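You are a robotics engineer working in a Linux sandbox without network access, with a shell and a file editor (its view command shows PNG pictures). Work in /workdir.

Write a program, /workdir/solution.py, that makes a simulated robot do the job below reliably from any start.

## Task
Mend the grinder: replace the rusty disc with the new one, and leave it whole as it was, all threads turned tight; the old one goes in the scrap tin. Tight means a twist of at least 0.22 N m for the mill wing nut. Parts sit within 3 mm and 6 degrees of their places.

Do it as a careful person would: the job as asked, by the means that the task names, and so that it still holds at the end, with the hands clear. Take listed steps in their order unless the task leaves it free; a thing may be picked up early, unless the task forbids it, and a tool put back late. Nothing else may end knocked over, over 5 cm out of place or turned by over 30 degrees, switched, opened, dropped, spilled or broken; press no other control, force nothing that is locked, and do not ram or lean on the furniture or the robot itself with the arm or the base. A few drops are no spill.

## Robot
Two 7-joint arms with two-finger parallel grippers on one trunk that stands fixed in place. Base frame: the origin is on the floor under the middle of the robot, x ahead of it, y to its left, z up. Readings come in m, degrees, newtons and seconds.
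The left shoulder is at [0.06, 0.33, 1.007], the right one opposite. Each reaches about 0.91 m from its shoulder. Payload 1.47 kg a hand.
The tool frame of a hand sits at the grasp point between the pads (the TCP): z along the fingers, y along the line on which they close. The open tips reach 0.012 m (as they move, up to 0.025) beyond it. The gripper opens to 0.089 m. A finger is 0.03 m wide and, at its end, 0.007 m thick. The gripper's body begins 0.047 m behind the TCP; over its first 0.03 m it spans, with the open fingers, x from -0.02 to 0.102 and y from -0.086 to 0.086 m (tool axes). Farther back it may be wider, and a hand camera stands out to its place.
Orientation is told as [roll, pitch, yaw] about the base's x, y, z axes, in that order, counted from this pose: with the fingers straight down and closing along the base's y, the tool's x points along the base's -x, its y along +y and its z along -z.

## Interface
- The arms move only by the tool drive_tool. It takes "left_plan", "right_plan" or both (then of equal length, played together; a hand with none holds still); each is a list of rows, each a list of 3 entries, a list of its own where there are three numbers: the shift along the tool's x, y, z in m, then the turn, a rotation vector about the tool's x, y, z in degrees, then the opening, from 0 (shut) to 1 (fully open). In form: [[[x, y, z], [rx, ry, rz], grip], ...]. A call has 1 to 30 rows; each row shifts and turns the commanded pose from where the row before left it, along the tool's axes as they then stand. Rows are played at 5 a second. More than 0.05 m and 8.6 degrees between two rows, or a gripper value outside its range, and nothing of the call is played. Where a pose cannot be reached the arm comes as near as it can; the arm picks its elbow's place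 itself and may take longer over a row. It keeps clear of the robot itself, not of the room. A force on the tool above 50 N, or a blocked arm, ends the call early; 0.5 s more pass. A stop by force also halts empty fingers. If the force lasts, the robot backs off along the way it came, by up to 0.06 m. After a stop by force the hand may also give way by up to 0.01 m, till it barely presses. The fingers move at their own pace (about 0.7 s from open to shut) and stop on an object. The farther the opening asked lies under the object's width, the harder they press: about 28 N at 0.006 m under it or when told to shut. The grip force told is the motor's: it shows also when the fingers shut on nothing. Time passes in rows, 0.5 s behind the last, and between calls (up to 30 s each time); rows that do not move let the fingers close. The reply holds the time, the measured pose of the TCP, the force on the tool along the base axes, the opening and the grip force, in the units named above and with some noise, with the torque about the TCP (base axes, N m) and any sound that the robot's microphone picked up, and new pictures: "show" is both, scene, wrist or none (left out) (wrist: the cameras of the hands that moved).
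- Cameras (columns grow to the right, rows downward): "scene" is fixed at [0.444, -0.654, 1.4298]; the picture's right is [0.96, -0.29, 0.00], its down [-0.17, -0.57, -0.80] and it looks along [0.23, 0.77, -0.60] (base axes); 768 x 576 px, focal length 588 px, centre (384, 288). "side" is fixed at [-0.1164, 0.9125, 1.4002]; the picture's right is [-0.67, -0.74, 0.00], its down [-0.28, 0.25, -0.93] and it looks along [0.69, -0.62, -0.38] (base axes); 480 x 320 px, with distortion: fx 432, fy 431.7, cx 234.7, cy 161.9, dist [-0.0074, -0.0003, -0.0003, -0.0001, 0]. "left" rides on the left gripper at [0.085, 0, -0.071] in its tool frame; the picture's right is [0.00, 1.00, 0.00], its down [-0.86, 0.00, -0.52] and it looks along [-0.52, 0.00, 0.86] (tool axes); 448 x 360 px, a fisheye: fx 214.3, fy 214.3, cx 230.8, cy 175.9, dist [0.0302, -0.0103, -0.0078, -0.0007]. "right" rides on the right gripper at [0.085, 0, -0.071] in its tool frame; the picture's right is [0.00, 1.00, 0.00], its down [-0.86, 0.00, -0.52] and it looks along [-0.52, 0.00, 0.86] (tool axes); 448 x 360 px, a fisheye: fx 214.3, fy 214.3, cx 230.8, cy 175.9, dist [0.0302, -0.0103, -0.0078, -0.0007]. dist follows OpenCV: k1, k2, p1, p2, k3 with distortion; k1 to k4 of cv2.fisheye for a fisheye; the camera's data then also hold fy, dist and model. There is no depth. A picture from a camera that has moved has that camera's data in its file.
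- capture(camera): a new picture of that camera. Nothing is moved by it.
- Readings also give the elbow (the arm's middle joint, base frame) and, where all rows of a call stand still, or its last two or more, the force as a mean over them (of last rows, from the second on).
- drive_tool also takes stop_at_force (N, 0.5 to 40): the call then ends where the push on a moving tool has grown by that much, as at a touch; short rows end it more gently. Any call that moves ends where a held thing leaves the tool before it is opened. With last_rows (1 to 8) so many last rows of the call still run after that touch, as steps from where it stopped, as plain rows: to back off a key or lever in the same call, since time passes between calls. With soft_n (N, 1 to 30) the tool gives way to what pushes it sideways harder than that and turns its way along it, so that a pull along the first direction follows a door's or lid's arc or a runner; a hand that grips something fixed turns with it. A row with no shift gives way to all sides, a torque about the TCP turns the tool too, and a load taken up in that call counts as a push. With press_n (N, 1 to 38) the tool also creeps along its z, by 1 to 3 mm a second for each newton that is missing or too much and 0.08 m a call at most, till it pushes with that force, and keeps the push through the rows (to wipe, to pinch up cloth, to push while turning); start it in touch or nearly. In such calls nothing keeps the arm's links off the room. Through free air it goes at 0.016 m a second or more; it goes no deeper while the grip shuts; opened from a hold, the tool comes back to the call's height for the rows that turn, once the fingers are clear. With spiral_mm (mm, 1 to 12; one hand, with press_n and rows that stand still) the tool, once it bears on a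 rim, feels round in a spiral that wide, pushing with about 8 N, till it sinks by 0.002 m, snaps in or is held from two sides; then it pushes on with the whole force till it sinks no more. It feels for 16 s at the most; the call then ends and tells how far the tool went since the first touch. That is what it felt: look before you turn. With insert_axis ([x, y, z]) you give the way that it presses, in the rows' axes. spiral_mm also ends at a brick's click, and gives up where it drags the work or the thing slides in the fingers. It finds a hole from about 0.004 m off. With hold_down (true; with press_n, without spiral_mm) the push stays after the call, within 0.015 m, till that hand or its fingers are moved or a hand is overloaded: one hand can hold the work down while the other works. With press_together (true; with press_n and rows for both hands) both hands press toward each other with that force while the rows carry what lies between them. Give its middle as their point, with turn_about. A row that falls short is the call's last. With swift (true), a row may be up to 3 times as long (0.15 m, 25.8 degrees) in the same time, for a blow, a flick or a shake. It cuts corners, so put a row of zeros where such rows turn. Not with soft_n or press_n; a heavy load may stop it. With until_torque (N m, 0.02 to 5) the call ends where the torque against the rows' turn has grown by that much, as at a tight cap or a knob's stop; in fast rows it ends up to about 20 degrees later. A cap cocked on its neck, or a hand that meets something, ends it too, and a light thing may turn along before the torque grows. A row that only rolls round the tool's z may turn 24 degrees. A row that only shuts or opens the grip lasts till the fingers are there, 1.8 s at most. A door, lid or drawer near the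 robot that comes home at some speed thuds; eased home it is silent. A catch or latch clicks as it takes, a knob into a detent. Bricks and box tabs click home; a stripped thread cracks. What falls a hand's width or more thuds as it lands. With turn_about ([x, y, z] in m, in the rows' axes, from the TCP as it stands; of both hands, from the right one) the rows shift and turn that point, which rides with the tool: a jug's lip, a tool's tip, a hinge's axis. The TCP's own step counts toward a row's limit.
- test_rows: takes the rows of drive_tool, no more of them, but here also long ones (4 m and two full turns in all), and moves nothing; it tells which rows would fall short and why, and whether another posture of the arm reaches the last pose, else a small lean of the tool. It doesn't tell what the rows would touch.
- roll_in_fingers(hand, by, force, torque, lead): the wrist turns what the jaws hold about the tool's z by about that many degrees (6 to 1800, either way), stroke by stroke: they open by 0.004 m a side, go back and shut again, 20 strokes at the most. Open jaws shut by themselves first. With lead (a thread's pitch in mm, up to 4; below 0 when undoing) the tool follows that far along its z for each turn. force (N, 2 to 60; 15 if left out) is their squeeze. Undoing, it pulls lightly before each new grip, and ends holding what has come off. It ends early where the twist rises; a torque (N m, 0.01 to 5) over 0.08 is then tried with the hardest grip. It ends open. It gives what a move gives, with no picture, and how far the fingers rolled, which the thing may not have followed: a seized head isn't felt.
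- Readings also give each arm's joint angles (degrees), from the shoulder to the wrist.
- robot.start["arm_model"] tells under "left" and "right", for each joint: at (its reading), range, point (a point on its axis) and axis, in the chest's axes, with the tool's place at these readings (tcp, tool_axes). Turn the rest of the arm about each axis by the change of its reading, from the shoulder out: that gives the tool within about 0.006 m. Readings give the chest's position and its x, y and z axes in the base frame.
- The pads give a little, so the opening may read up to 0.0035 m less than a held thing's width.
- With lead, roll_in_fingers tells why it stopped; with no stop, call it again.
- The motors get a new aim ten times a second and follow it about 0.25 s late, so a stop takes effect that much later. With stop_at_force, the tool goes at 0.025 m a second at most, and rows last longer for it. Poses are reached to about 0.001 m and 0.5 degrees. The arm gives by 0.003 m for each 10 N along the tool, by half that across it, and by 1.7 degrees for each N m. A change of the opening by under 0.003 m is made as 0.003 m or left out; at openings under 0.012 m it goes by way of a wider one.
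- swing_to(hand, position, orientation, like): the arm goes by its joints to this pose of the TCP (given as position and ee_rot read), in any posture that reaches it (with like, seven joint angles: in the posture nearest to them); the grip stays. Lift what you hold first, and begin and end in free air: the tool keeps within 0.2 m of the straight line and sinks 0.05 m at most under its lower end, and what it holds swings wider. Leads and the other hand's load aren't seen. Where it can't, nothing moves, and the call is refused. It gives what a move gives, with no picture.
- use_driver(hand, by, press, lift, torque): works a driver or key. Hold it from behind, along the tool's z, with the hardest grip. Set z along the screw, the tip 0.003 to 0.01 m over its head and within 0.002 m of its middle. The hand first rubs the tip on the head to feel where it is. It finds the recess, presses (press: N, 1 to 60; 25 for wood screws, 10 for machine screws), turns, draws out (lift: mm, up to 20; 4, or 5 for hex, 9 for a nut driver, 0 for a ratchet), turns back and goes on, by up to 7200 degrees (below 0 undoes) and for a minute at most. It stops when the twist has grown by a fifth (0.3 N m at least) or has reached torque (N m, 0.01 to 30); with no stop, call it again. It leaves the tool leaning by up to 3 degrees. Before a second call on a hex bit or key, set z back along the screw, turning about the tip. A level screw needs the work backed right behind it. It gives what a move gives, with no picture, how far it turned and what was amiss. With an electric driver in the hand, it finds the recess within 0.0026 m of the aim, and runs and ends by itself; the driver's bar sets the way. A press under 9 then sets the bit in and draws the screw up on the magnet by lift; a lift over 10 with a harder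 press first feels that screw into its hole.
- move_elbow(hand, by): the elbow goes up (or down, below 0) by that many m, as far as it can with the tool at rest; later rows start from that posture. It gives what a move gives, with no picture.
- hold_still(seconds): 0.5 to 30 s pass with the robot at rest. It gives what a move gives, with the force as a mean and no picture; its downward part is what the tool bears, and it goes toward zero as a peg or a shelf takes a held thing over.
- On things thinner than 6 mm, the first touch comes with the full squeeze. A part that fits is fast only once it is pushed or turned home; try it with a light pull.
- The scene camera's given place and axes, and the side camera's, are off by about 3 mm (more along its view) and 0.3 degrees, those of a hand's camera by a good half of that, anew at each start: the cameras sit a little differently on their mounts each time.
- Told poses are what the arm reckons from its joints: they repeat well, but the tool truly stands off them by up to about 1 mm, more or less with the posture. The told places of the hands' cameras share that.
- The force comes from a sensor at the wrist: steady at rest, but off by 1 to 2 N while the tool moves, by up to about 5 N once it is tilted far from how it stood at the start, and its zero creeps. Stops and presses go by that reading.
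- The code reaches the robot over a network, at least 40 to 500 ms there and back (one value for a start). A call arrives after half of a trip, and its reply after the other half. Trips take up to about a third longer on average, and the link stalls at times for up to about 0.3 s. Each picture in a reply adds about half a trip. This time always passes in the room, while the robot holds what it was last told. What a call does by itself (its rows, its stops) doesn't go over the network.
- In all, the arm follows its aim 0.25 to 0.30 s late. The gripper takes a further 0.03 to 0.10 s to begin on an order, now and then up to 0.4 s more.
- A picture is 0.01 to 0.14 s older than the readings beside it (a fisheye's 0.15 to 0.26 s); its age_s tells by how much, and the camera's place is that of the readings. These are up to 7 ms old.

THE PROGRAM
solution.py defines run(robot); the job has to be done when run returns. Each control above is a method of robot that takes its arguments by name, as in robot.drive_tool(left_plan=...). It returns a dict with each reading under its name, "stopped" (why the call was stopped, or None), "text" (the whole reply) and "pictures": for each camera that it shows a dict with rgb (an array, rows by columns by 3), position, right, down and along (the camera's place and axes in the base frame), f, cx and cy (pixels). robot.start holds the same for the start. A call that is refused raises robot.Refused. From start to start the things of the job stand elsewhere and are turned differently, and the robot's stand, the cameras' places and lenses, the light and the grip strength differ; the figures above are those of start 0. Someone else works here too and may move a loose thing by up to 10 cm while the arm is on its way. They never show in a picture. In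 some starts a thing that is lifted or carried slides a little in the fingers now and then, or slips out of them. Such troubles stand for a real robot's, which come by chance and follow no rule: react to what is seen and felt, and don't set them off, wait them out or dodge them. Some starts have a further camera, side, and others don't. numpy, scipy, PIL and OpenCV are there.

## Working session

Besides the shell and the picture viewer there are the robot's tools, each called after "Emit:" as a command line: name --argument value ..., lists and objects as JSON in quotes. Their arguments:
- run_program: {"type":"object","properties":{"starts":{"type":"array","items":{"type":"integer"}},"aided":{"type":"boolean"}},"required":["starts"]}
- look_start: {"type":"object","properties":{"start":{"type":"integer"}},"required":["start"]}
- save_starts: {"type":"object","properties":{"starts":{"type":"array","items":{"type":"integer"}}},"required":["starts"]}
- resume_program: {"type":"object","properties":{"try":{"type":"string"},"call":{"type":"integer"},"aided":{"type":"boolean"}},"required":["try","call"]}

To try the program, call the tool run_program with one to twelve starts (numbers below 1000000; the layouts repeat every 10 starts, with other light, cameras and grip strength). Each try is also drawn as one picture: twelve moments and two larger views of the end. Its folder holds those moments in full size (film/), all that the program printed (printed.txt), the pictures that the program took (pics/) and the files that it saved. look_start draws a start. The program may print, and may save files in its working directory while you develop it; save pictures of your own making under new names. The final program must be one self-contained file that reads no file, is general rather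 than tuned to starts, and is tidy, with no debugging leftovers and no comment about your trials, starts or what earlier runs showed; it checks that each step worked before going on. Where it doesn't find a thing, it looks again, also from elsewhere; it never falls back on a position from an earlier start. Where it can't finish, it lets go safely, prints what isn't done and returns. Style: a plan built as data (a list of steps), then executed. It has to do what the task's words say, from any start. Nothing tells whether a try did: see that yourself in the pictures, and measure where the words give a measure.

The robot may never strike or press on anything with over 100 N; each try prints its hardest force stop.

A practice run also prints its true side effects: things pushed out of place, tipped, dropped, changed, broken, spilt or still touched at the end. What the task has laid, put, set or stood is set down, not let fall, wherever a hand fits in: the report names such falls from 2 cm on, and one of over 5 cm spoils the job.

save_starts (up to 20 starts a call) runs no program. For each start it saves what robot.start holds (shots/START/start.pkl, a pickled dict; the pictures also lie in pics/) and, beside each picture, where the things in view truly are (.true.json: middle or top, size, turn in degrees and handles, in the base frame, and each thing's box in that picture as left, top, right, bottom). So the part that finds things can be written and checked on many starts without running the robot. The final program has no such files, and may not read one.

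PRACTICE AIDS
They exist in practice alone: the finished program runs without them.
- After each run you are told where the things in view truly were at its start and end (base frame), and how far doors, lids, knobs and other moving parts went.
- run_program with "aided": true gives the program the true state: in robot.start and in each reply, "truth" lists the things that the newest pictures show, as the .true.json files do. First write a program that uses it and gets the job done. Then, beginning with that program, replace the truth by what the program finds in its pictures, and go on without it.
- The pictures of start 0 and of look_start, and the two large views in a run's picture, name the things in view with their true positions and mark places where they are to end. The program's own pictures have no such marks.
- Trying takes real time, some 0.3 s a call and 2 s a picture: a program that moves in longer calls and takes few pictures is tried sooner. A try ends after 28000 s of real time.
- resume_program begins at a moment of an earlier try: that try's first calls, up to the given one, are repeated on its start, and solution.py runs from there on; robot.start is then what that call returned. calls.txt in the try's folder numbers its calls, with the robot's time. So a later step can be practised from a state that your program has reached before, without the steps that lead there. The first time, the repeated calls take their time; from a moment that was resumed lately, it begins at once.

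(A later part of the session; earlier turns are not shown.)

```bash
cd /workdir/dev; cat src/e.py
```

```text
# ---------------------------------------------------------------- the job

SPARE_OPENING = 0.018


class Grip:
    """A way to take a part: by the point z on its axis, at one of these yaws from the part's.

    Where room is short, the hand may lean, or stand off that point across the fingers.
    """
    sidestep = 0.0

    def __init__(self, yaws, z, width, leans=range(-28, 29, 7), shifts=()):
        self.yaws, self.z, self.width, self.leans, self.shifts = np.array(yaws), z, width, leans, shifts
        self.hand = hand_shape(width + SPARE_OPENING, whole=True)

    def stance(self, shape, pose, yaw):
        return stance_of(pose * Pose(self.z * UP, turn([0, 0, yaw - pose.yaw]) @ FINGERS_DOWN), yaw)

    def beside(self, s):
        """Where the hand comes down for a grasp at this stance."""
        return s + np.r_[self.sidestep * pose_of(s).R[:2, 0], 0, 0, 0, 0]


class SideGrip(Grip):
    """The same for a fallen part. The finger tips go down to the board, and stand ahead of that point by so much."""

    def __init__(self, yaws, z, width, ahead=0.0, lean=0):
        super().__init__(yaws, z, width, leans=())
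        self.ahead, self.lean = ahead, lean

    def stance(self, shape, pose, yaw):
        p = pose.put(self.z * UP) + self.ahead * np.cross(pose.R[:, 0], UP)
        p[2] = shape.bounds(pose)[0][2] + tip_length(self.width) + corner_dip(self.lean) + 0.5 * MM
        return stance(p, yaw, self.lean * turn([0, 0, yaw])[:2, 0])


class RimGrip(Grip):
    """For an upturned disc. It only just fits between the jaws, so they come down beside it and slide on."""
    sidestep = 0.035

    def stance(self, shape, pose, yaw):
        return stance(pose.put(self.z * UP), yaw)


class UnderGrip(Grip):
    """For an upturned yoke: by its bar, from underneath."""

    def stance(self, shape, pose, yaw):
        return stance_of(pose * Pose(self.z * UP, yaw=pose.yaw - yaw + 180), yaw)


def side_grips(z, width, height):
    """Across its axis with its top toward the camera and its foot standing out of the jaws; or by its two ends."""
    return [SideGrip(yaws, z, width, 0.006) for yaws in ((90,), (75, 105))] + [SideGrip((0, 180), height / 2, height)]


ALL_ROUND = range(0, 360, 15)
BY_HUB = Grip((0, 180), 0.027, 0.0168, shifts=(-0.01, 0.01))
BY_WING_TIPS = Grip((90, 270), 0.028, 0.037, shifts=(-0.01, 0.01))
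BY_BAR, BY_BOSS = Grip((0, 180), 0.026, 0.024), Grip(ALL_ROUND, 0.035, 0.0215)
# The best grip comes first.
GRIPS = {NUT: [BY_HUB, BY_WING_TIPS], YOKE: [BY_BAR, BY_BOSS], CUP: [Grip(ALL_ROUND, 0.027, 0.026)],
         DISC: [Grip(range(30, 360, 60), 0.037, 0.028)]}
SIDE_GRIPS = {NUT: side_grips(0.016, 0.0364, 0.0216), YOKE: side_grips(0.019, 0.0215, 0.034),
              CUP: side_grips(0.014, 0.026, 0.016)}
UPTURNED_GRIPS = {NUT: SIDE_GRIPS[NUT], CUP: [SideGrip(ALL_ROUND, 0.008, 0.026, lean=18)],
                  DISC: [RimGrip(ALL_ROUND, -0.002, 0.0865, leans=())], YOKE: [UnderGrip((0, 180), -0.018, 0.024)]}


@dataclass(eq=False)
class Part:
    name: str
    shape: Shape
    material: str
    seat: Pose       # its place in the grinder
    entry: float     # how far above its seat it first meets the shaft or the studs
    symmetry: float  # the turn after which it looks the same
    mounted: bool = True
    rise: float = 0.0  # how high it stands over its seat, when mounted
    pose: Pose = None  # where it was last seen, when not
    spot: Pose = None  # a place on the board that is kept free for it
    lost: bool = False

    @property
    def fallen(self):
        return not self.mounted and self.pose is not None and self.pose.tilt > (90 if self.shape is DISC else 45)

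    @property
    def upside_down(self):
        """Whether it lies so, and is too large to be tipped over by one hand."""
        return self.fallen and (self.shape is DISC or (self.shape is YOKE and self.pose.tilt > 150))

    @property
    def grips(self):
        if self.fallen:
            return (UPTURNED_GRIPS if self.upside_down or self.pose.tilt > 150 else SIDE_GRIPS)[self.shape]
        return GRIPS[self.shape][:1] if self.mounted else GRIPS[self.shape]


@dataclass
class Grasp:
    stance: np.ndarray
    grip: Grip
    yaw: float      # the tool's, counted from the part's
    stretch: float  # the lean that it takes to reach so far
    room: float     # round the hand

    @property
    def cramped(self):
        return self.room < MIN_ROOM


def make_parts():
    def seat(z, x=0):
        return Pose((x * MM, 0, z * MM))

    parts = [
        Part("first wing nut", NUT, "steel", seat(126, -STUD_X), 0.016, 180),
        Part("second wing nut", NUT, "steel", seat(126, STUD_X), 0.016, 180),
        Part("yoke", YOKE, "red", seat(118), 0.024, 180),
        Part("thrust cup", CUP, "brass", seat(100), 0.006, 15),
        Part("rusty disc", DISC, "rust", seat(79), 0.027, 60),
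        Part("new disc", DISC, "steel", seat(79), 0.027, 60, mounted=False),
    ]
    return {part.name: part for part in parts}


LOOKOUTS = [stance((0.56, y, 1.03), 170, (25, 0)) for y in (0.16, 0.38, -0.02)]
HANDOVER = stance((0.42, 0.02, 1.06), 180, (0, -90))
GOOD_FIT = 0.55      # share of edge points met, from which a thing counts as seen
SURE_FIT = 0.72
GOOD_TINT = 0.38     # the same for the share of its pixels that have its tint
SURE_RANGE = 0.35    # a lost part that is seen from farther off gets a second look
SAFE_HEIGHT = 0.195  # of the TCP over the board: a held part clears the grinder
LOW_HEIGHT = 0.085   # the same, for everything else on the board
HOVER = 0.032        # over a grasp, for a close look
PAST_WINGS = 0.05    # the opening at which the jaws turn round a wing nut
MAX_LEAN = 15
STEEP = 68           # the lean at which a part that was taken on its side stands well enough to fall upright
MIN_ROOM, AMPLE_ROOM = 2 * MM, 20 * MM
SEATED = 4 * MM
PITCH = 1.25 * MM
THREAD = 8 * MM      # how far a nut runs from its first thread to its seat
SNUG, TIGHT = 0.14, 0.34  # N m; the latter has a margin over the 0.22 asked for
BOARD_THICKNESS = 0.01
TIN_SIZE, TIN_FLOOR, TIN_RIM = np.array([0.15, 0.13]), 0.004, 0.022


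class Job:
    def __init__(self, robot):
        self.arms = self.left, self.right = Arm(robot, "left"), Arm(robot, "right")
        self.parts = make_parts()
        self.grinder = self.home = self.board = self.tin = None
        self.blocked = []   # points where something unknown was felt
        self.failed = []    # grasps of loose parts that didn't work
        self.caught = None  # the pose of a part that was found caught on the grinder
        self.scrapped = False

    # ------------------------------------------------------------ what is where

    @property
    def level(self):
        return self.grinder.p[2]

    def place_of(self, part):
        return (self.grinder * part.seat).moved(part.rise * UP) if part.mounted else part.pose

    def assembly(self):
        return [(BODY, Pose())] + [(p.shape, p.seat.moved(p.rise * UP)) for p in self.parts.values() if p.mounted]

    def loose_parts(self):
        return [p for p in self.parts.values() if not (p.mounted or p.lost or (p.material == "rust" and self.scrapped))]

    def solids(self, but=None, view=None):
        """Everything known as [(shape, pose)], apart from one thing; a held part only for a view of it."""
        loads = [arm.load for arm in self.arms]
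        solids = [] if but is BODY else [(BODY, self.grinder)]
        solids += [(p.shape, self.place_of(p)) for p in self.parts.values()
                   if p is not but and p not in loads and not p.lost and self.place_of(p)]
        if view:
            solids += [(arm.load.shape, arm.tool * arm.held) for arm in self.arms if arm.load and arm.load is not but]
        return solids

    def obstacles(self, but):
        """Points on everything but this part."""
        solids = self.solids(but) + [(TIN, self.tin)] * (self.tin is not None)
        return np.vstack([pose.put(shape.points) for shape, pose in solids] + self.blocked)

    def on_board(self, p):
        """How far inside the board's edge a point is."""
        return cv2.pointPolygonTest(self.board, (float(p[0]), float(p[1])), True)

    def in_tin(self, p, margin=0.0):
        return self.tin is not None and np.all(np.abs(self.tin.inverse().put(p)[:2]) < TIN_SIZE / 2 - margin)

    def on_top(self, p):
        """Whether a point is as high as the grinder's plate or yoke."""
        return p[2] > self.level + 0.06

    def perches(self):
        """Places on top of the grinder where a small part may come to lie."""
        mounted = [part.shape for part in self.parts.values() if part.mounted]
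        on_yoke = [(x, 0, 126) for x in (-50, -25, 25, 50) if YOKE in mounted]
        return self.grinder.put(MM * np.array([*circle(30, 86 if DISC in mounted else 79, n=8), *on_yoke]))

    def floors(self, p):
        """The levels at which a thing may lie here."""
        if self.on_top(p):
            return [p[2]]
        if self.in_tin(p):
            return [self.level + TIN_FLOOR]
        return [self.level] + [self.level - BOARD_THICKNESS] * (self.on_board(p) < 0.01)

    def other(self, arm):
        return self.right if arm is self.left else self.left

    # ------------------------------------------------------------ seeing

    def spot_grinder(self, view):
        """Find the whole grinder by its red yoke; how large it looks tells how far it is."""
        eye = view.camera.p
        for patch, length, _ in view.patches("red", eye[2] - 0.25, bridge=25)[:3]:
            tops = [eye + (patch.p - eye) * shown / length for shown in np.arange(0.11, 0.172, 0.004)]
            poses = [Pose(top - 0.124 * UP, yaw=patch.yaw + angle) for top in tops for angle in (-2, 2, 178, 182)]
            pose = view.match(BODY, poses, grid(0.016, 0.0025))
            pose, share = fit([view], self.assembly(), pose, ANY_HEIGHT, reaches=(5, 4, 3, 2, 2))
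            if share > GOOD_FIT:
                self.grinder = pose
                return True
        return False

    def sight_grinder(self, view, radius=0.006):
        others = self.solids(BODY, view)
        pose = view.match(BODY, turned(self.grinder, np.arange(-radius, radius * 1.01, 0.006) * 500),
                          grid(radius, max(0.0015, radius / 40)), others)
        pose, share = fit_one(view, BODY, pose, LEVEL, [(s, pose * at) for s, at in self.assembly()[1:]] + others)
        seen = share > GOOD_FIT and view.in_sight(pose.put(BODY.points), []).mean() > 0.3
        if seen:
            self.grinder = pose
        return seen

    def sight_mounted(self, view, part):
        """Look for a part on its shaft or studs; notes how high it stands, and how a nut's wings are turned."""
        others, seat = self.solids(part, view), self.grinder * part.seat
        poses = turned(seat, range(0, 180, 6)) if part.shape is NUT else [seat]
        pose = view.match(part.shape, poses, np.outer(np.arange(-MM, part.entry + 2 * MM, MM), UP), others)
        pose, share = fit_one(view, part.shape, pose, (0.3, 0.3, 3, 0, 0, 0 if part.shape is CUP else 5), others)
        rise = pose.p[2] - seat.p[2]
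        if share < (SURE_FIT if part.lost and part.shape is NUT else GOOD_FIT) and part.shape is not CUP:
            return False  # the cup's edges are too faint to go by
        if rise < -SEATED or view.tinted(part.shape, pose, part.material)[0] < GOOD_TINT:
            return False
        if part.name == "new disc" and not view.smooth(pose.put(circle(32, 7, n=144) * MM), others):
            return False  # the grooved plate under it has the same outline and tint
        if part.shape is NUT:
            part.seat = Pose(part.seat.p, yaw=pose.yaw - self.grinder.yaw)
        part.mounted, part.lost, part.rise = True, False, rise if rise > SEATED else 0.0
        return True

    def fit_loose(self, view, part, seed, others):
        """The best fit of a part that rests near the seed in one of its ways: its score and its pose."""
        best = (0.0, seed)
        for z, (shape, rest) in product(self.floors(seed.p), RESTS[part.shape]):
            propped = 0 < rest.tilt < 45
            if best[0] > SURE_FIT and (propped or (shape in (DISC, YOKE) and rest.tilt > 150)):
                continue
            angles = np.arange(0, 360, 10) if rest.tilt else np.arange(0, part.symmetry, 6)
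            if shape is YOKE:
                angles = np.add.outer((0, 180) if rest.tilt else 0, range(-6, 7, 3)).ravel()
            poses = [Pose((*seed.p[:2], z), yaw=seed.yaw + angle) * rest for angle in angles]
            pose = view.match(shape, poses, grid(0.015, 0.0015), others)
            play = PROPPED if propped else LEVEL if view.mount.any() else NEAR_LEVEL
            pose, share = fit_one(view, shape, pose, play, others)
            points = pose.put(shape.points)
            apart = min(other.gap(at.inverse().put([points.mean(0)])) for other, at in others) > 2 * MM
            if apart and view.in_sight(points, others).mean() > 0.6:
                on, around = view.tinted(shape, pose, part.material)  # a piece of some larger thing may fit as well
                doubt = max(0.6 - on, 0) if self.on_top(pose.p) else around * (1 if part.lost else 0.5)
                score = share - doubt - 0.04 * bool(rest.tilt)
                if shape is CUP:  # its outline fits either way up, so its hollow decides
                    score += 0.22 * max(pose.R[:, 2] @ unit(pose.p - view.camera.p), 0)
                if shape is YOKE and rest.tilt < 150:  # the same, and its steel knob decides
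                    score -= max(0.3 - 0.6 * view.tinted(KNOB, pose, "steel")[0], 0)
                if score > best[0] and (part.shape is NUT or on > GOOD_TINT):
                    best = score, pose.moved((z - shape.bounds(pose)[0][2]) * UP)
        return best

    def sight_loose(self, view, part):
        """Look for a part off the grinder, first where it was, then wherever its tint shows."""
        others = self.solids(part, view)
        if self.caught and part.pose is self.caught and not part.lost:
            return fit_one(view, part.shape, part.pose, (1, 1, 1, 1, 1, 1), others)[1] > GOOD_FIT
        size = np.ptp(part.shape.points, axis=0)
        thin, bridge = {DISC: (6, 3), YOKE: (3, 25), CUP: (3, 3), NUT: (2, 5)}[part.shape]
        patches = view.patches(part.material, self.level + size[2] / 2, others, thin, bridge)
        seeds = [seed for seed, length, _ in patches if 0.35 < length / size[0] < 1.6 and self.on_board(seed.p) > -0.15]
        if part.pose:
            low, high = part.shape.bounds(part.pose)
            last = Pose((*(low + high)[:2] / 2, self.level if part.lost else low[2]), yaw=part.pose.yaw)
            seeds = [last] + sorted(seeds[:10], key=lambda seed: norm(seed.p - last.p))
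        score, pose = GOOD_FIT, None
        for seed in seeds[:8]:
            if score < SURE_FIT:
                score, pose = max((score, pose), self.fit_loose(view, part, seed, others), key=itemgetter(0))
        if pose:
            part.pose, part.mounted, part.lost = pose, False, False
< truncated lines 308-715 >
...P
        easy = arm.easy_yaw(p)
        goal, arm.opening = arm.leaned(stance(p, easy + wrap(self.grinder.yaw + 30 - easy, 60))), 0.03
        self.travel(arm, arm.drawn_in(raised(goal, 2 * HOVER)))
        if arm.feel(goal, 4):
            raise Setback("the fingers met something beside the shaft")
        return goal

    def slide_grinder(self, shift, angle=0.0):
        """Take the whole grinder by its yoke, its disc or its bare shaft, and slide it over the board."""
        arm, handles = self.left, [part for part in self.parts.values() if part.mounted and part.shape in (YOKE, DISC)]
        start = self.reach_for(arm, handles[0]).stance if handles else self.reach_for_shaft()
        arm.jaws(0)
        arm.feel(arm.drawn_in(start + np.r_[shift + 0.002 * unit(shift), 0, angle, 0, 0]), 25)
        self.grinder = self.grinder.moved(np.r_[arm.now[:2] - start[:2], 0], (0, 0, arm.now[3] - start[3]))
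        arm.play([arm.now])  # takes the strain off the arm
        self.let_go(arm)
        if not self.sight_grinder(arm.look()):
            self.find_grinder()

    def make_room(self, arm, part, grasp):
        """Move what is in the way of a grasp, be it the grinder or a loose part. Tells whether anything was moved."""
        def in_the_way(solids):
            points = np.vstack([pose.put(shape.points) for shape, pose in solids])
            return self.clearance(grasp.grip.hand, grasp.stance, points) < MIN_ROOM

        if not self.on_top(grasp.stance) and in_the_way((shape, self.grinder * at) for shape, at in self.assembly()):
            self.slide_away_from(part)
            return True
        for other in self.loose_parts():
            if other is not part and in_the_way([(other.shape, other.pose)]) and not self.grasp_for(arm, other).cramped:
                self.pick(arm, other)
                self.set_down(arm, self.parking)
                return True
        return False

    def slide_away_from(self, part):
        """Slide the grinder away from a part that lies too close to it, or may lie hidden under it."""
        things = [(p.shape, p.pose) for p in self.loose_parts()] + [(TIN, self.tin)]
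        body = self.grinder.put(BODY.points)

        def gaps(shift):
            back = self.grinder.moved(shift).inverse()
            return np.array([BODY.gap((back * pose).put(shape.points)) for shape, pose in things])

        def distance(shift):
            to_body = norm((body + shift - part.pose.p)[:, :2])
            return to_body.min() + to_body.mean()

        least = np.minimum(gaps(0 * UP), 0.015) - MM
        for shift in sorted(grid(0.08, 0.01), key=distance, reverse=True):
            p = self.grinder.p + shift
            if (distance(shift) > distance(0) + 0.02 and norm(p - self.home.p) < 0.14 and p[0] < self.home.p[0] + 0.01
                    and self.on_board(p) > 0.06 and self.left.spare_reach(stance(p + 0.15 * UP, 0)) > 0
                    and all(np.all(gaps(k * shift) > least) for k in np.linspace(1, 0.1, 10))):
                return self.slide_grinder(shift[:2])
        raise Setback(f"the grinder can't be slid clear of the {part.name}")

    def stroke(self, axis, yaw, angle, **options):
        """Turn a wing nut from this yaw on, following its thread. axis is the TCP's place, and is kept true."""
        arm = self.left
        start = stance(axis, yaw)
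        if abs(arm.aim[3] - yaw) > 5:
            arm.jaws(PAST_WINGS)
            arm.go(start)
        if arm.opening:
            arm.jaws(0)
        if abs(arm.width - BY_HUB.width) > 0.004:
            raise Setback("the fingers lost the wing nut")
        stopped = arm.play(arm.line(raised(start, PITCH * angle / 360, angle), angle=22.5), **options)
        axis += np.r_[0.1 * MM * np.clip(arm.force[:2], -5, 5), PITCH * (arm.now[3] - yaw) / 360]
        return stopped

    def lifts_off(self):
        """Pull lightly on the held nut. Rubbing on its stud may end a pull too, so go on as long as it rises."""
        arm = self.left
        for _ in range(5):
            before = arm.now[2]
            if not arm.feel(raised(arm.aim, 0.004), 2, step=0.001):
                break
            if arm.now[2] < before + 0.6 * MM:
                return False
        return True

    def unscrew(self, nut, grasp):
        """Run a nut off its stud. One that fell onto its first thread is locked there till it has been turned on."""
        arm, axis, yaw = self.left, grasp.stance[:3].copy(), grasp.stance[3]
        seated = self.level + nut.seat.p[2] + BY_HUB.z
        locked = nut.rise > THREAD / 2
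        for count in range(26):
            low, high = arm.yaw_range
            axis[2] = min(axis[2], seated + THREAD + MM)
            if locked:
                self.stroke(axis, yaw + 180 * (yaw - 45 < low), -45, until_torque=SNUG)
                yaw = arm.now[3]
            yaw -= 180 * (yaw - 180 > low)
            guard = {"until_torque": SNUG} if count or nut.rise else {}
            locked = self.stroke(axis, yaw, min(180, high - yaw), **guard)
            yaw, nut.rise = arm.now[3], axis[2] - seated
            if nut.rise > 0.8 * THREAD and self.lifts_off():
                nut.rise = arm.now[2] - seated
                return
        raise Setback(f"the {nut.name} doesn't come off its thread")

    def tighten(self, axis):
        """Turn a snug nut on by small steps, feeling the twist at rest after each. Tells whether it came tight."""
        arm = self.left
        yaw = arm.aim[3] + 180 * (arm.aim[3] - arm.yaw_range[0] < 85)
        for _ in range(25):
            self.stroke(axis, yaw, -3)
            yaw = arm.aim[3]
            if arm.twist > TIGHT and np.median([arm.twist, arm.twist_at_rest(), arm.twist_at_rest()]) > TIGHT:
                return True
        return False

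    # ------------------------------------------------------------ the steps

    def survey(self):
        def sight(view):
            if self.spot_grinder(view):
                self.board = board_outline(view, self.grinder, self.solids())
            if self.board is not None:
                self.sight_loose(view, disc)
                self.sight_tin(view)
            return self.board is not None

        disc = self.parts["new disc"]
        self.search(self.left, "grinder", sight)
        if not disc.pose:
            self.search(self.left, disc.name, lambda view: self.sight_loose(view, disc))
        if not self.tin:
            self.search(self.right, "scrap tin", self.sight_tin)

    def measure(self):
        """Views from all round tell how the camera sits on the hand; a touch on the knob tells the height."""
        arm, views = self.left, self.look_round()
        if not all(self.sight_grinder(view, 0.012) for view in (views[0], views[2], views[1])):
            self.search(arm, "grinder", self.spot_grinder)
            raise Setback("the grinder isn't where it was seen")
        self.grinder, share = fit(views, self.assembly(), self.grinder, ANY_HEIGHT, (), FAR_REACHES, MOUNT_PLAY)
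        if share < GOOD_FIT:
            raise Setback("the views of the grinder don't agree")
        touch = arm.leaned(stance(self.grinder.p + (KNOB_TOP * MM + tip_length(0)) * UP, arm.aim[3]))
        arm.opening = 0
        arm.go(raised(touch, 0.02), raised(touch, 0.012))
        if not arm.feel(raised(touch, -0.009), 2, step=0.0015):
            raise Setback("the fingers didn't meet the grinder's knob")
        error = arm.now[2] - touch[2]
        arm.mount[2] -= error / MM
        self.grinder = self.home = self.grinder.moved(error * UP)
        arm.go(raised(touch, 0.015))

    def draw_near(self):
        """Slide the grinder toward the arm as far as it takes to work on both nuts from straight above."""
        for _ in range(3):
            studs = self.grinder.put([(x * MM, 0, SAFE_HEIGHT + 0.005) for x in (-STUD_X, STUD_X)])
            spare, far = min(((self.left.spare_reach(stance(p, 0)), p) for p in studs), key=itemgetter(0))
            if spare > -0.003:
                return
            self.slide_grinder((spare - 0.005) * self.left.outward(far))
        raise Setback("the grinder stays out of reach")

    @property
    def parking(self):
        return self.grinder.p + (-0.05, 0.2, 0)

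    def keep_spots(self):
        """Share out the bare board, the large parts first."""
        if self.arm_for_tin() is self.right:
            disc = self.parts["rusty disc"]
            disc.spot = self.free_spot(self.left, disc, self.right.shoulder)[0]
        yoke = self.parts["yoke"]
        yoke.spot = self.free_spot(self.left, yoke, self.parking)[0]

    def take_off(self, name):
        part = self.parts[name]
        if part.mounted:
            self.draw_near()
        self.bring_to(self.left, part)
        self.pick(self.left, part)
        self.set_down(self.left, self.parking)

    def take_off_old_disc(self):
        arm, disc = self.left, self.parts["rusty disc"]
        if disc.mounted:
            self.pick(arm, disc)
        if self.arm_for_tin() is arm:
            self.scrap()
        else:
            self.pick(arm, disc)
            self.set_down(arm, self.right.shoulder)

    def put_on(self, name):
        part = self.parts[name]
        if not part.mounted or part.rise:
            self.insert(part, 0)
        self.confirm_seated(part)

    def screw_on(self, name):
        arm, nut = self.left, self.parts[name]
        if not nut.mounted or nut.rise > THREAD + SEATED:
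            self.insert(nut, THREAD)
        grasp = self.reach_for(arm, nut)
        if not nut.mounted:
            raise Setback(f"the {name} fell off its stud")
        axis, yaw = grasp.stance[:3].copy(), grasp.stance[3]
        for _ in range(22):
            low, high = arm.yaw_range
            yaw += 180 * (yaw + 180 < high)
            axis[2] = max(axis[2], self.level + nut.seat.p[2] + BY_HUB.z)
            if self.stroke(axis, yaw, -min(180, yaw - low), until_torque=SNUG) and self.tighten(axis):
                break
            yaw = arm.now[3]
        else:
            raise Setback(f"the {name} doesn't come tight")
        self.let_go(arm)
        self.confirm_seated(nut)

    def put_back(self):
        for _ in range(3):
            shift, angle = (self.home.p - self.grinder.p)[:2], wrap(self.home.yaw - self.grinder.yaw)
            if norm(shift) < 0.015 and abs(angle) < 12:
                return
            self.slide_grinder(shift, angle)
        raise Setback("the grinder doesn't go back to its place")

    def over_tin(self, arm):
        p = self.tin.p + (TIN_FLOOR + GRIPS[DISC][0].z) * UP
        return arm.leaned(stance(p - np.r_[0.005 * arm.outward(p), 0], arm.easy_yaw(p)))

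    def arm_for_tin(self):
        left, right = (norm(self.over_tin(arm)[4:]) for arm in self.arms)
        return self.left if left <= max(10, right) else self.right

    def scrap(self):
        disc = self.parts["rusty disc"]
        if self.scrapped:
            return
        arm = self.arm_for_tin()
        self.bring_to(arm, disc)
        self.pick(arm, disc)
        for _ in range(4):
            planned = self.over_tin(arm)
            self.travel(arm, arm.drawn_in(raised(planned, 0.06)))
            view = arm.look()
            if not self.sight_tin(view):
                self.search(arm, "scrap tin", self.sight_tin, self.tin)
            elif norm(self.over_tin(arm)[:2] - planned[:2]) < 0.015:
                break
        else:
            raise Setback("the scrap tin doesn't keep its place")
        self.sight_held(arm, view)
        goal = self.over_tin(arm)
        goal[:2] += self.tin.p[:2] - 0.005 * arm.outward(goal) - (pose_of(goal) * arm.held).p[:2]
        goal[2] += self.level + TIN_FLOOR - (pose_of(goal) * arm.held).put(DISC.points)[:, 2].min()
        arm.go(arm.drawn_in(raised(goal, 0.03)))
        if not arm.feel(raised(goal, -0.008), 2.5) or arm.now[2] > goal[2] + 0.008:
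            raise Setback("the rusty disc didn't meet the tin's floor")
        self.let_go(arm)
        view = arm.look()
        self.sight_tin(view)
        if not self.sight_loose(view, disc):
            self.find_part(disc)
        if not self.in_tin(disc.pose.p, 0.04):
            raise Setback("the rusty disc doesn't lie in the tin")
        self.scrapped = True

    def stand_clear(self):
        for arm in self.arms:
            self.rest(arm)

    # ------------------------------------------------------------ after a setback

    def recover(self):
        """Empty jaws open and draw back, and a lost part is looked for; a part that is held stays held."""
        for arm in self.arms:
            if self.grinder and arm.aim[0] > 0.45 and not arm.load:
                self.let_go(arm)
            if abs(arm.joints[0]) > 150:
                self.rest(arm)
                arm.unwind()
        for part in self.parts.values():
            if part.lost:
                self.find_part(part)

    def give_up(self):
        """Set down what is held and take the hands clear, as far as that goes."""
        for arm in self.arms:
            with suppress(Setback, arm.robot.Refused):
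                if arm.load:
                    self.set_down(arm, arm.aim)
                elif arm.aim[0] > 0.45:
                    self.let_go(arm)
            with suppress(Setback, arm.robot.Refused):
                self.rest(arm)


PLAN = [
    ("find the grinder, the new disc and the scrap tin", Job.survey),
    ("measure the grinder", Job.measure),
    ("bring the grinder within reach", Job.draw_near),
    ("choose places for the parts", Job.keep_spots),
    ("take off the first wing nut", Job.take_off, "first wing nut"),
    ("take off the second wing nut", Job.take_off, "second wing nut"),
    ("take off the yoke", Job.take_off, "yoke"),
    ("take off the thrust cup", Job.take_off, "thrust cup"),
    ("take off the rusty disc", Job.take_off_old_disc),
    ("put on the new disc", Job.put_on, "new disc"),
    ("put on the thrust cup", Job.put_on, "thrust cup"),
    ("put on the yoke", Job.put_on, "yoke"),
    ("screw the first wing nut tight", Job.screw_on, "first wing nut"),
    ("screw the second wing nut tight", Job.screw_on, "second wing nut"),
    ("put the rusty disc in the scrap tin", Job.scrap),
    ("slide the grinder back to its place", Job.put_back),
    ("take the hands clear", Job.stand_clear),
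]
ATTEMPTS = 5


def run(robot):
    job = Job(robot)
    for index, (words, step, *arguments) in enumerate(PLAN):
        for attempt in range(ATTEMPTS):
            try:
                if attempt:
                    job.recover()
                step(job, *arguments)
                break
            except (Setback, robot.Refused) as setback:
                print(f"{words}: {setback}")
        else:
            job.give_up()
            print("Not done: " + "; ".join(entry[0] for entry in PLAN[index:]))
            return
    print("The grinder is mended and the rusty disc lies in the scrap tin.")
```

```bash
cd /workdir/dev; sed -n 305,720p src/e.py
```

```text
                score, pose = max((score, pose), self.fit_loose(view, part, seed, others), key=itemgetter(0))
        if pose:
            part.pose, part.mounted, part.lost = pose, False, False
        return pose is not None

    def sight_perched(self, views, part):
        """Look for a small part on the grinder. There is much there that looks like it, so all views have to agree."""
        others, found = self.solids(part), [(0.0, None)]
        for view, p in product(views, self.perches()):
            score, pose = self.fit_loose(view, part, Pose(p), others)
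            if score > GOOD_FIT:
                shape = min(RESTS[part.shape], key=lambda rest: abs(rest[1].tilt - pose.tilt))[0]
                found.append(fit(views, [(shape, Pose())], pose, LEVEL, others)[::-1])
        share, pose = max(found, key=itemgetter(0))
        if share > GOOD_FIT:
            part.pose, part.lost = pose, False
        return share > GOOD_FIT

    def sight_caught(self, views, part):
        """The same for a large part, which may have come to rest at any angle."""
        others, seat, best = self.solids(part), self.grinder.put(self.parts["new disc"].seat.p), GOOD_FIT
        starts = [Pose(0.11 * UP), *(Pose(p * MM, turn([40, 0, 0])) for p in circle(55, 85, n=4))]
        for start in starts:
            for guess in fit_outline(views, part.shape, part.material, self.grinder * start):
                pose, share = fit(views, [(part.shape, Pose())], guess, ANY_WAY, others, FAR_REACHES)
                shown = np.mean([view.in_sight(pose.put(part.shape.points), others) for view in views])
                if share > best and shown > 0.5 and norm(pose.p - seat) > 0.012:  # or else it is the plate
                    best, part.pose, part.lost, self.caught = share, pose, False, pose
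        return best > GOOD_FIT

    def sight_part(self, view, part):
        """Look for a part where it is thought to be; a lost one may have fallen onto its seat, if that is open."""
        covered = any(p.mounted and p.shape is not NUT and p.seat.p[2] >= part.seat.p[2] for p in self.parts.values())
        if part.mounted or (part.lost and not covered):
            if self.sight_grinder(view) and self.sight_mounted(view, part):
                return True
        return not part.mounted and self.sight_loose(view, part)

    def sight_tin(self, view):
        others = self.solids(view=view)
        for patch, length, _ in view.patches("blue", self.level + TIN_RIM, bridge=15)[:2]:
            seeds = turned(Pose((*patch.p[:2], self.level), yaw=patch.yaw), (-4, 0, 4, 86, 90, 94))
            pose = view.match(TIN, seeds + [self.tin] * (self.tin is not None), grid(0.04, 0.003), others)
            pose, share = fit_one(view, TIN, pose, NEAR_LEVEL, others)
            if length > 0.08 and share > 0.8 and view.in_sight(pose.put(TIN.points), others).mean() > 0.35:
                self.tin = Pose((*pose.p[:2], self.level), pose.R)
                return True
        return False

    def sight_held(self, arm, view):
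        """Measure how the part lies in the jaws.

        On a small part a slide down the fingers looks like a shift across them; if large, it is taken for a slide.
        """
        shape, axes, before = arm.load.shape, view.tool.R, view.tool * arm.held
        poses = turned(before, {NUT: range(-24, 25, 6), YOKE: (-3, 0, 3)}.get(shape, [0]))
        turns = {CUP: (0.3, 0, 0), NUT: (0.3, 1, 8), YOKE: (0.3, 1, 2), DISC: (0.3, 1, 0.3)}[shape]

        def measure(across, down):
            shifts = np.meshgrid(across * np.linspace(-1, 1, 9), np.linspace(-4, 4, 11), down * np.linspace(0, 2, 5))
            pose = view.match(shape, poses, np.stack(shifts, -1).reshape(-1, 3) * MM @ axes.T)
            return fit_one(view, shape, pose, (across, 1.5, down, *turns), axes=axes)

        small = shape in (CUP, NUT)
        pose, share = measure(3, 0.1 if small else 3)
        if small and (share < 0.7 or abs((pose.p - before.p) @ axes[:, 0]) > 1.8 * MM):
            slid, slid_share = measure(0.3, 3)
            if slid_share > share - 0.05:
                pose, share = slid, slid_share
        if share > GOOD_FIT:
            arm.held = view.tool.inverse() * pose
        return share > GOOD_FIT

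    def over(self, arm, place, yaw=0):
        """A stance from which to look down on a place."""
        p = np.r_[place.p[:2], self.level + SAFE_HEIGHT]
        return arm.drawn_in(stance(p, arm.easy_yaw(p) + yaw))

    def search(self, arm, name, sight, last_place=None):
        """Look from one place after another till sight(view) finds the thing."""
        spots = [self.over(arm, last_place, yaw) for yaw in (0, 100, -100) if last_place]
        for spot in spots + [s * (1, arm.side, 1, arm.side, 1, 1) for s in LOOKOUTS]:
            self.travel(arm, spot)
            if sight(arm.look()):
                return
        raise Setback(f"the {name} is nowhere to be seen")

    def look_round(self):
        """Three views of the grinder, from all round."""
        arm, views = self.left, []
        over = self.grinder.p + (SAFE_HEIGHT + 0.005) * UP
        for yaw in arm.easy_yaw(over) + np.array([-100, 0, 100]):
            self.travel(arm, arm.drawn_in(stance(over, yaw)))
            views.append(arm.look())
        return views

    def find_grinder(self):
        """Look for the grinder afresh. Where someone else has put it, that is its place from now on."""
        before = self.grinder
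        self.search(self.left, "grinder", lambda view: self.sight_grinder(view, 0.11), before)
        if self.home is not None and norm(self.grinder.p - before.p) > 0.02:
            self.home = self.home.moved(self.grinder.p - before.p, (0, 0, self.grinder.yaw - before.yaw))

    def find_part(self, part):
        """Look for a part round its last place and from afar, then on top of the grinder, then under it."""
        def sight(view):
            seen = self.sight_part(view, part)
            if seen and not part.mounted and norm(part.pose.p - view.camera.p) > SURE_RANGE:
                glimpse, part.lost = part.pose, True
                self.travel(arm, self.over(arm, glimpse))
                seen = self.sight_loose(arm.look(), part) and norm(part.pose.p - glimpse.p) < 0.04
            if not seen:
                part.pose, part.lost = place, True
            return seen

        place = self.place_of(part)
        if part.mounted:
            self.find_grinder()
        part.pose, part.mounted, part.lost = place, False, True
        arm = self.left if place.p[1] > -0.05 else self.right
        try:
            self.search(arm, part.name, sight, place)
        except Setback:
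            if norm(place.p[:2] - self.grinder.p[:2]) > 0.3:
                raise
            sight_on_top = self.sight_perched if part.shape in (NUT, CUP) else self.sight_caught
            if not sight_on_top(self.look_round(), part):
                self.slide_away_from(part)
                self.search(arm, part.name, sight, place)

    # ------------------------------------------------------------ moving about

    def rest(self, arm):
        home = stance((0.38, 0.38 * arm.side, 1.06), np.clip(arm.aim[3], *(150 * np.array([-1, 1]) + 180 * arm.side)))
        if norm(arm.aim[:3] - home[:3]) > 0.02:
            self.travel(arm, home)

    def travel(self, arm, goal):
        """Go up, across and down, no higher than what stands on the way calls for. Steep leans change aloft."""
        if goal[0] > 0.45:
            self.rest(self.other(arm))
        start = arm.aim
        if self.grinder is None or (norm(goal[:2] - start[:2]) < 0.01 and norm(goal[3:] - start[3:]) < 10):
            return arm.go(goal)
        near = norm(along(start[:2], goal[:2], 0.01) - self.grinder.p[:2]).min() < 0.23
        z = self.level + (SAFE_HEIGHT if near or max(norm(start[4:]), norm(goal[4:])) > 45 else LOW_HEIGHT)

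        def way_up(s):
            high = arm.drawn_in(raised(s, z - s[2])) if s[2] < z else s
            return [high, arm.drawn_in(stance(high[:3], high[3]))] if norm(s[4:]) > 45 else [high]

        arm.go(*way_up(start), *way_up(goal)[::-1], goal)

    def clearance(self, hand, s, points):
        """The room round the hand on its way down to this stance, and from whatever stands beyond the board."""
        tool = pose_of(s)
        corners = np.maximum(tool.put(np.vstack(hand.hulls[-4:-1]))[:, :2], (self.grinder.p[0], -np.inf))
        near = np.vstack([points[norm(points[:, :2] - s[:2]) < 0.16 + 0.003 * norm(s[4:])], s[:3] - UP])
        lowered = np.vstack([near - drop * UP for drop in (0, 0.03, 0.06, 0.09, 0.12)])
        return min(hand.gap(tool.inverse().put(lowered)), 0.07 + min(map(self.on_board, corners)), AMPLE_ROOM)

    def grasps(self, arm, part):
        """All grasps of a part that are in reach, each with the effort it takes: lean, a turned wrist, a poor grip."""
        pose = self.place_of(part)
        easy = arm.easy_yaw(pose.p)
        for rank, grip in enumerate(part.grips):
            yaws = easy + wrap(pose.yaw + grip.yaws - easy)
            leans, shifts = ((), ()) if part.mounted else (grip.leans, grip.shifts)
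            for yaw in yaws[np.abs(yaws - easy) < 160]:
                plain, forward = grip.stance(part.shape, pose, yaw), turn([0, 0, yaw])[:2, 0]
                outward = forward * np.sign(forward @ arm.outward(plain))
                stretch = max(norm(arm.leaned(s, outward) - s) for s in (plain, grip.beside(plain)))
                for lean, shift in product((stretch, *leans), (0, *shifts)):
                    s = plain + np.r_[shift * forward, corner_dip(lean), 0, lean * outward]
                    if (lean, shift) == (stretch, 0) or arm.spare_reach(s) > 0:
                        effort = abs(lean) + abs(yaw - easy) / 60 + 20 * rank + 25 * bool(shift)
                        yield effort, Grasp(s, grip, yaw - pose.yaw, stretch, AMPLE_ROOM)

    def grasp_for(self, arm, part, planned=None):
        """The best grasp of a part: with little effort, room round the hand and little change of plan."""
        points = self.obstacles(part)
        points = points[points[:, 2] > part.shape.bounds(self.place_of(part))[0][2] + 3 * MM]  # not what it lies on
        best, least_cost = None, np.inf
        for cost, grasp in sorted(self.grasps(arm, part), key=itemgetter(0)):
            cost += norm(grasp.stance[3:] - planned.stance[3:]) / 3 if planned else 0
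            cost += 50 * sum(grasp.grip is bad.grip and abs(grasp.stance[3] - bad.stance[3]) < 20
                             for bad in self.failed if norm(grasp.stance[:3] - bad.stance[:3]) < 0.02)
            if cost < least_cost:
                if not part.mounted:
                    grasp.room = self.clearance(grasp.grip.hand, grasp.stance, points)
                cost += np.interp(grasp.room, (-0.01, 0.99 * MIN_ROOM, MIN_ROOM, AMPLE_ROOM), (400, 120, 18, 0))
                if cost < least_cost:
                    best, least_cost = grasp, cost
        return best

    def landing(self, arm, part):
        """How a part is set down with the tool at yaw 0: its pose, and the holds [(hand, tool)] that need room there.

        A fallen part is tipped toward upright if the hold allows it: onto its side, and from there onto its foot.
        """
        grips = GRIPS if arm.load is not part or not part.fallen else UPTURNED_GRIPS if part.upside_down else SIDE_GRIPS
        best = grips[part.shape][0]

        def best_hold(pose):
            return best.hand, pose_of(best.stance(part.shape, pose, pose.yaw + best.yaws[0]))

        if arm.load is not part:
            rest = Pose(yaw=-best.yaws[0])
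            return rest, [best_hold(rest)]
        if part.fallen:
            tipping = STEEP if part.pose.tilt < 105 else min(STEEP, part.pose.tilt - 85)
            lean = -tipping if abs(arm.held.R[1, 2]) < 0.7 and not part.upside_down else 0
            rest = part.shape.resting(pose_of(stance((0, 0, 0), 0, (lean, 0))).R @ arm.held.R)
        else:
            rest = Pose(yaw=-stance_of(arm.held.inverse(), 0)[3])
        holds = [(hand_shape(arm.width + SPARE_OPENING, whole=True), rest * arm.held.inverse())]
        return rest, holds + [best_hold(rest)] * (rest.tilt > 45)

    def free_spot(self, arm, part, wish):
        """A pose on bare board for a part, as near to the wish as there is room, and the tool's yaw there."""
        kept = [p.spot.put(p.shape.points) for p in self.parts.values() if p.spot and p is not part]
        seats = [(self.grinder * p.seat).put(p.shape.points) for p in self.parts.values()]
        points = np.vstack([self.obstacles(part), *seats, *kept])
        nearest, (rest, holds) = cKDTree(points[:, :2]), self.landing(arm, part)
        places = [p for p in self.grinder.p + grid(0.6, 0.01) if self.on_board(p) > 0.025 and not self.in_tin(p)
                  and arm.spare_reach(stance(p + LOW_HEIGHT * UP, 0)) > 0]
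        for gap, edge, room in ((0.015 if part.shape is DISC else 0.036, 0.008, 0.015), (0.012, -0.01, 0.015),
                                (0.006, -0.025, 0.006)):
            for p in sorted(places, key=lambda p: norm(p[:2] - wish[:2])):
                easy = arm.easy_yaw(p)
                for yaw in easy + np.array([0, 30, -30, 60, -60, 90, -90]):
                    spot = Pose(p, yaw=yaw)
                    outline = (spot * rest).put(part.shape.points)[:, :2]
                    if nearest.query(outline)[0].min() > gap and min(map(self.on_board, outline)) > edge:
                        stances = [(hand, stance_of(spot * tool, yaw)) for hand, tool in holds]
                        if all(abs(s[3] - easy) < 155 and arm.spare_reach(s) > 0
                               and self.clearance(hand, s, points) > room for hand, s in stances):
                            return spot * rest, yaw
        raise Setback(f"there is no free place for the {part.name}")

    def carrying_to(self, arm, pose, near_yaw):
        """The stance that brings the held part to this pose, or to one that looks the same."""
        options = [stance_of(alike * arm.held.inverse(), near_yaw)
                   for alike in turned(pose, np.arange(0, 360, arm.load.symmetry))]
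        return min(options, key=lambda s: abs(s[3] - near_yaw))

    # ------------------------------------------------------------ taking and leaving parts

    def reach_for(self, arm, part):
        """Look at the part from close by, then put the open jaws round it."""
        planned = self.grasp_for(arm, part)
        for _ in range(6):
            if planned.cramped and self.make_room(arm, part, planned):
                planned = self.grasp_for(arm, part)
                continue
            arm.opening = planned.grip.width + SPARE_OPENING
            self.travel(arm, arm.drawn_in(raised(planned.stance, HOVER)))
            seen = self.sight_part(arm.look(), part)
            if not seen:
                self.find_part(part)
            grasp = self.grasp_for(arm, part, planned)
            change = grasp.stance - planned.stance
            if (seen and grasp.grip is planned.grip and (planned.cramped or not grasp.cramped)
                    and norm(change[:2]) < 0.012 and norm(change[3:]) < 25):
                break
            planned = grasp
        else:
            raise Setback(f"the hand doesn't get at the {part.name}")
        beside = grasp.grip.beside(grasp.stance)
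        arm.go(raised(beside, HOVER if grasp.cramped else 0.025))
        stopped = arm.feel(beside, 4) or (grasp.grip.sidestep and arm.feel(grasp.stance, 8))
        if stopped and (arm.now[2] > grasp.stance[2] + 2.5 * MM or norm((arm.now - grasp.stance)[:2]) > 0.008):
            self.failed += [grasp] * (not part.mounted)
            raise Setback(f"the fingers met something beside the {part.name}")
        return grasp

    def take(self, arm, part, grasp):
        """Shut the jaws on a part and lift it free."""
        if arm.opening:
            arm.jaws(0)
        if abs(arm.width - grasp.grip.width) > 0.003:
            self.failed += [grasp] * (not part.mounted)
            raise Setback(f"the fingers missed the {part.name}")
        part.pose = self.place_of(part)
        held = arm.tool.inverse() * part.pose.moved(rotvec=(0, 0, arm.now[3] - grasp.yaw - part.pose.yaw))
        arm.load, arm.held = part, held.moved((0, -held.put(grasp.grip.z * UP)[1], 0))
        mounted, part.mounted = part.mounted, False
        lift = max(part.entry - part.rise, 0) if mounted else part.entry * (part.pose is self.caught)
        if arm.feel(raised(arm.aim, 0.005 + lift), 10):
            part.mounted = mounted
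            self.let_go(arm)
            raise Setback(f"the {part.name} doesn't come free")

    def pick(self, arm, part):
        """Get a part into the jaws, upright: a nut is run off its stud, and what has fallen over is stood up first."""
        for _ in range(6):
            if arm.load is not part:
                grasp = self.reach_for(arm, part)
                if part.mounted and part.shape is NUT and part.rise < THREAD + SEATED:
                    self.unscrew(part, grasp)
                self.take(arm, part, grasp)
            if part.pose.tilt < 5 or (part.upside_down and (arm is self.right or part.material == "rust")):
                return
            if part.upside_down:
                self.turn_over(part)
            else:
                self.set_down(arm, self.parking)
        raise Setback(f"the {part.name} doesn't stay upright")

    def let_go(self, arm):
        """Open the jaws and draw the hand back over the part."""
        if arm.load:
            arm.load.pose, arm.load = arm.tool * arm.held, None
        if not arm.opening:
            arm.jaws(arm.width + SPARE_OPENING)
        arm.go(arm.drawn_in(raised(arm.aim, HOVER)))

    def set_down(self, arm, wish):
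        part = arm.load
        pose, yaw = self.free_spot(arm, part, wish)
        part.spot = None
        self.travel(arm, raised(self.carrying_to(arm, pose, yaw), 0.025))
        if not part.fallen:
            self.sight_held(arm, arm.look())
        goal = self.carrying_to(arm, pose, arm.aim[3])
        arm.go(raised(goal, 0.022))
        if not arm.feel(raised(goal, -0.008), 2.5) or arm.now[2] > goal[2] + (0.018 if part.fallen else 0.007):
            self.blocked.append(pose.put(part.shape.points))
            raise Setback(f"the {part.name} didn't meet the board")
        self.let_go(arm)
        if not self.sight_loose(arm.look(), part):
            self.find_part(part)

    def bring_to(self, arm, part):
        """If the part lies too far for this arm, have the other one put it nearer."""
        other = self.other(arm)
        if arm.load is part:
            return
        if other.load is part or self.grasp_for(arm, part).stretch > max(MAX_LEAN, self.grasp_for(other, part).stretch):
            self.pick(other, part)
            self.set_down(other, arm.shoulder)

    def turn_over(self, part):
        """Hold an upturned part out sideways, and have the right hand take it by its top and stand it on the board."""
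        giver, taker, grip = self.left, self.right, GRIPS[part.shape][-1]
        self.stand_clear()
        giver.go(HANDOVER)
        part.pose, taker.opening = giver.tool * giver.held, grip.width + SPARE_OPENING
        goal = min((stance_of(part.pose * Pose(grip.z * UP, turn([0, 0, yaw]) @ FINGERS_DOWN), -180)
                    for yaw in grip.yaws), key=lambda s: abs(s[3] + 180))
        apart = np.r_[0.06 * part.pose.R[:, 2], 0, 0, 0]
        taker.go(goal + apart)
        taker.feel(goal, 4)
        taker.jaws(0)
        if abs(taker.width - grip.width) < 0.005:
            giver.load, taker.load, taker.held = None, part, pose_of(goal).inverse() * part.pose
        (giver if taker.load else taker).jaws(FULL_OPENING)
        giver.go(HANDOVER - apart)
        self.stand_clear()
        if not taker.load:
            raise Setback(f"the right hand missed the {part.name}")
        part.pose = taker.tool * taker.held
        self.set_down(taker, giver.shoulder)

    def insert(self, part, depth):
        """Put a part on its shaft or studs, till it rests this high over its seat."""
        arm, home = self.left, depth + min(part.entry - depth - 0.003, 0.006)
        if not arm.load and not self.on_top(self.place_of(part).p):
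            self.draw_near()
        self.bring_to(arm, part)
        self.pick(arm, part)

        def over_seat(height):
            near_yaw = 180 if part.symmetry == 180 else self.grinder.yaw % 360 - 90
            return self.carrying_to(arm, (self.grinder * Pose(part.seat.p)).moved(height * UP), near_yaw)

        def rise():
            return (arm.tool * arm.held).p[2] - self.level - part.seat.p[2]

        for _ in range(3):
            if arm.spare_reach(over_seat(part.entry + 0.004)) < -0.005:
                self.set_down(arm, self.parking)
                raise Setback(f"the {part.name} couldn't be brought over its seat")
            self.travel(arm, arm.drawn_in(over_seat(part.entry + 0.012)))
            part.pose = arm.tool * arm.held
            view = arm.look()
            if not self.sight_held(arm, view):
                self.set_down(arm, self.parking)
                raise Setback(f"the {part.name} lay askew in the fingers")
            if not self.sight_grinder(view):
                self.find_grinder()
                continue
            arm.go(over_seat(part.entry + 0.004))
            arm.feel(over_seat(depth - 0.004), 3.5)
            if rise() > home:
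                arm.play([arm.aim] * 3, press_n=6, spiral_mm=3)
            if rise() < home:
                part.mounted, part.rise = True, depth
                return self.let_go(arm)
            arm.feel(raised(arm.aim, part.entry + 0.005 - rise()), 10)
        raise Setback(f"the {part.name} doesn't go on")

    def confirm_seated(self, part):
        if not self.sight_part(self.left.look(), part):
            self.find_part(part)
        if not part.mounted or part.rise:
            raise Setback(f"the {part.name} doesn't sit in its place")

    def reach_for_shaft(self):
        self.find_grinder()
        arm, p = self.left, self.grinder.p + 0.112 * UP
        easy = arm.easy_yaw(p)
        goal, arm.opening = arm.leaned(stance(p, easy + wrap(self.grinder.yaw + 30 - easy, 60))), 0.03
        self.travel(arm, arm.drawn_in(raised(goal, 2 * HOVER)))
        if arm.feel(goal, 4):
            raise Setback("the fingers met something beside the shaft")
```

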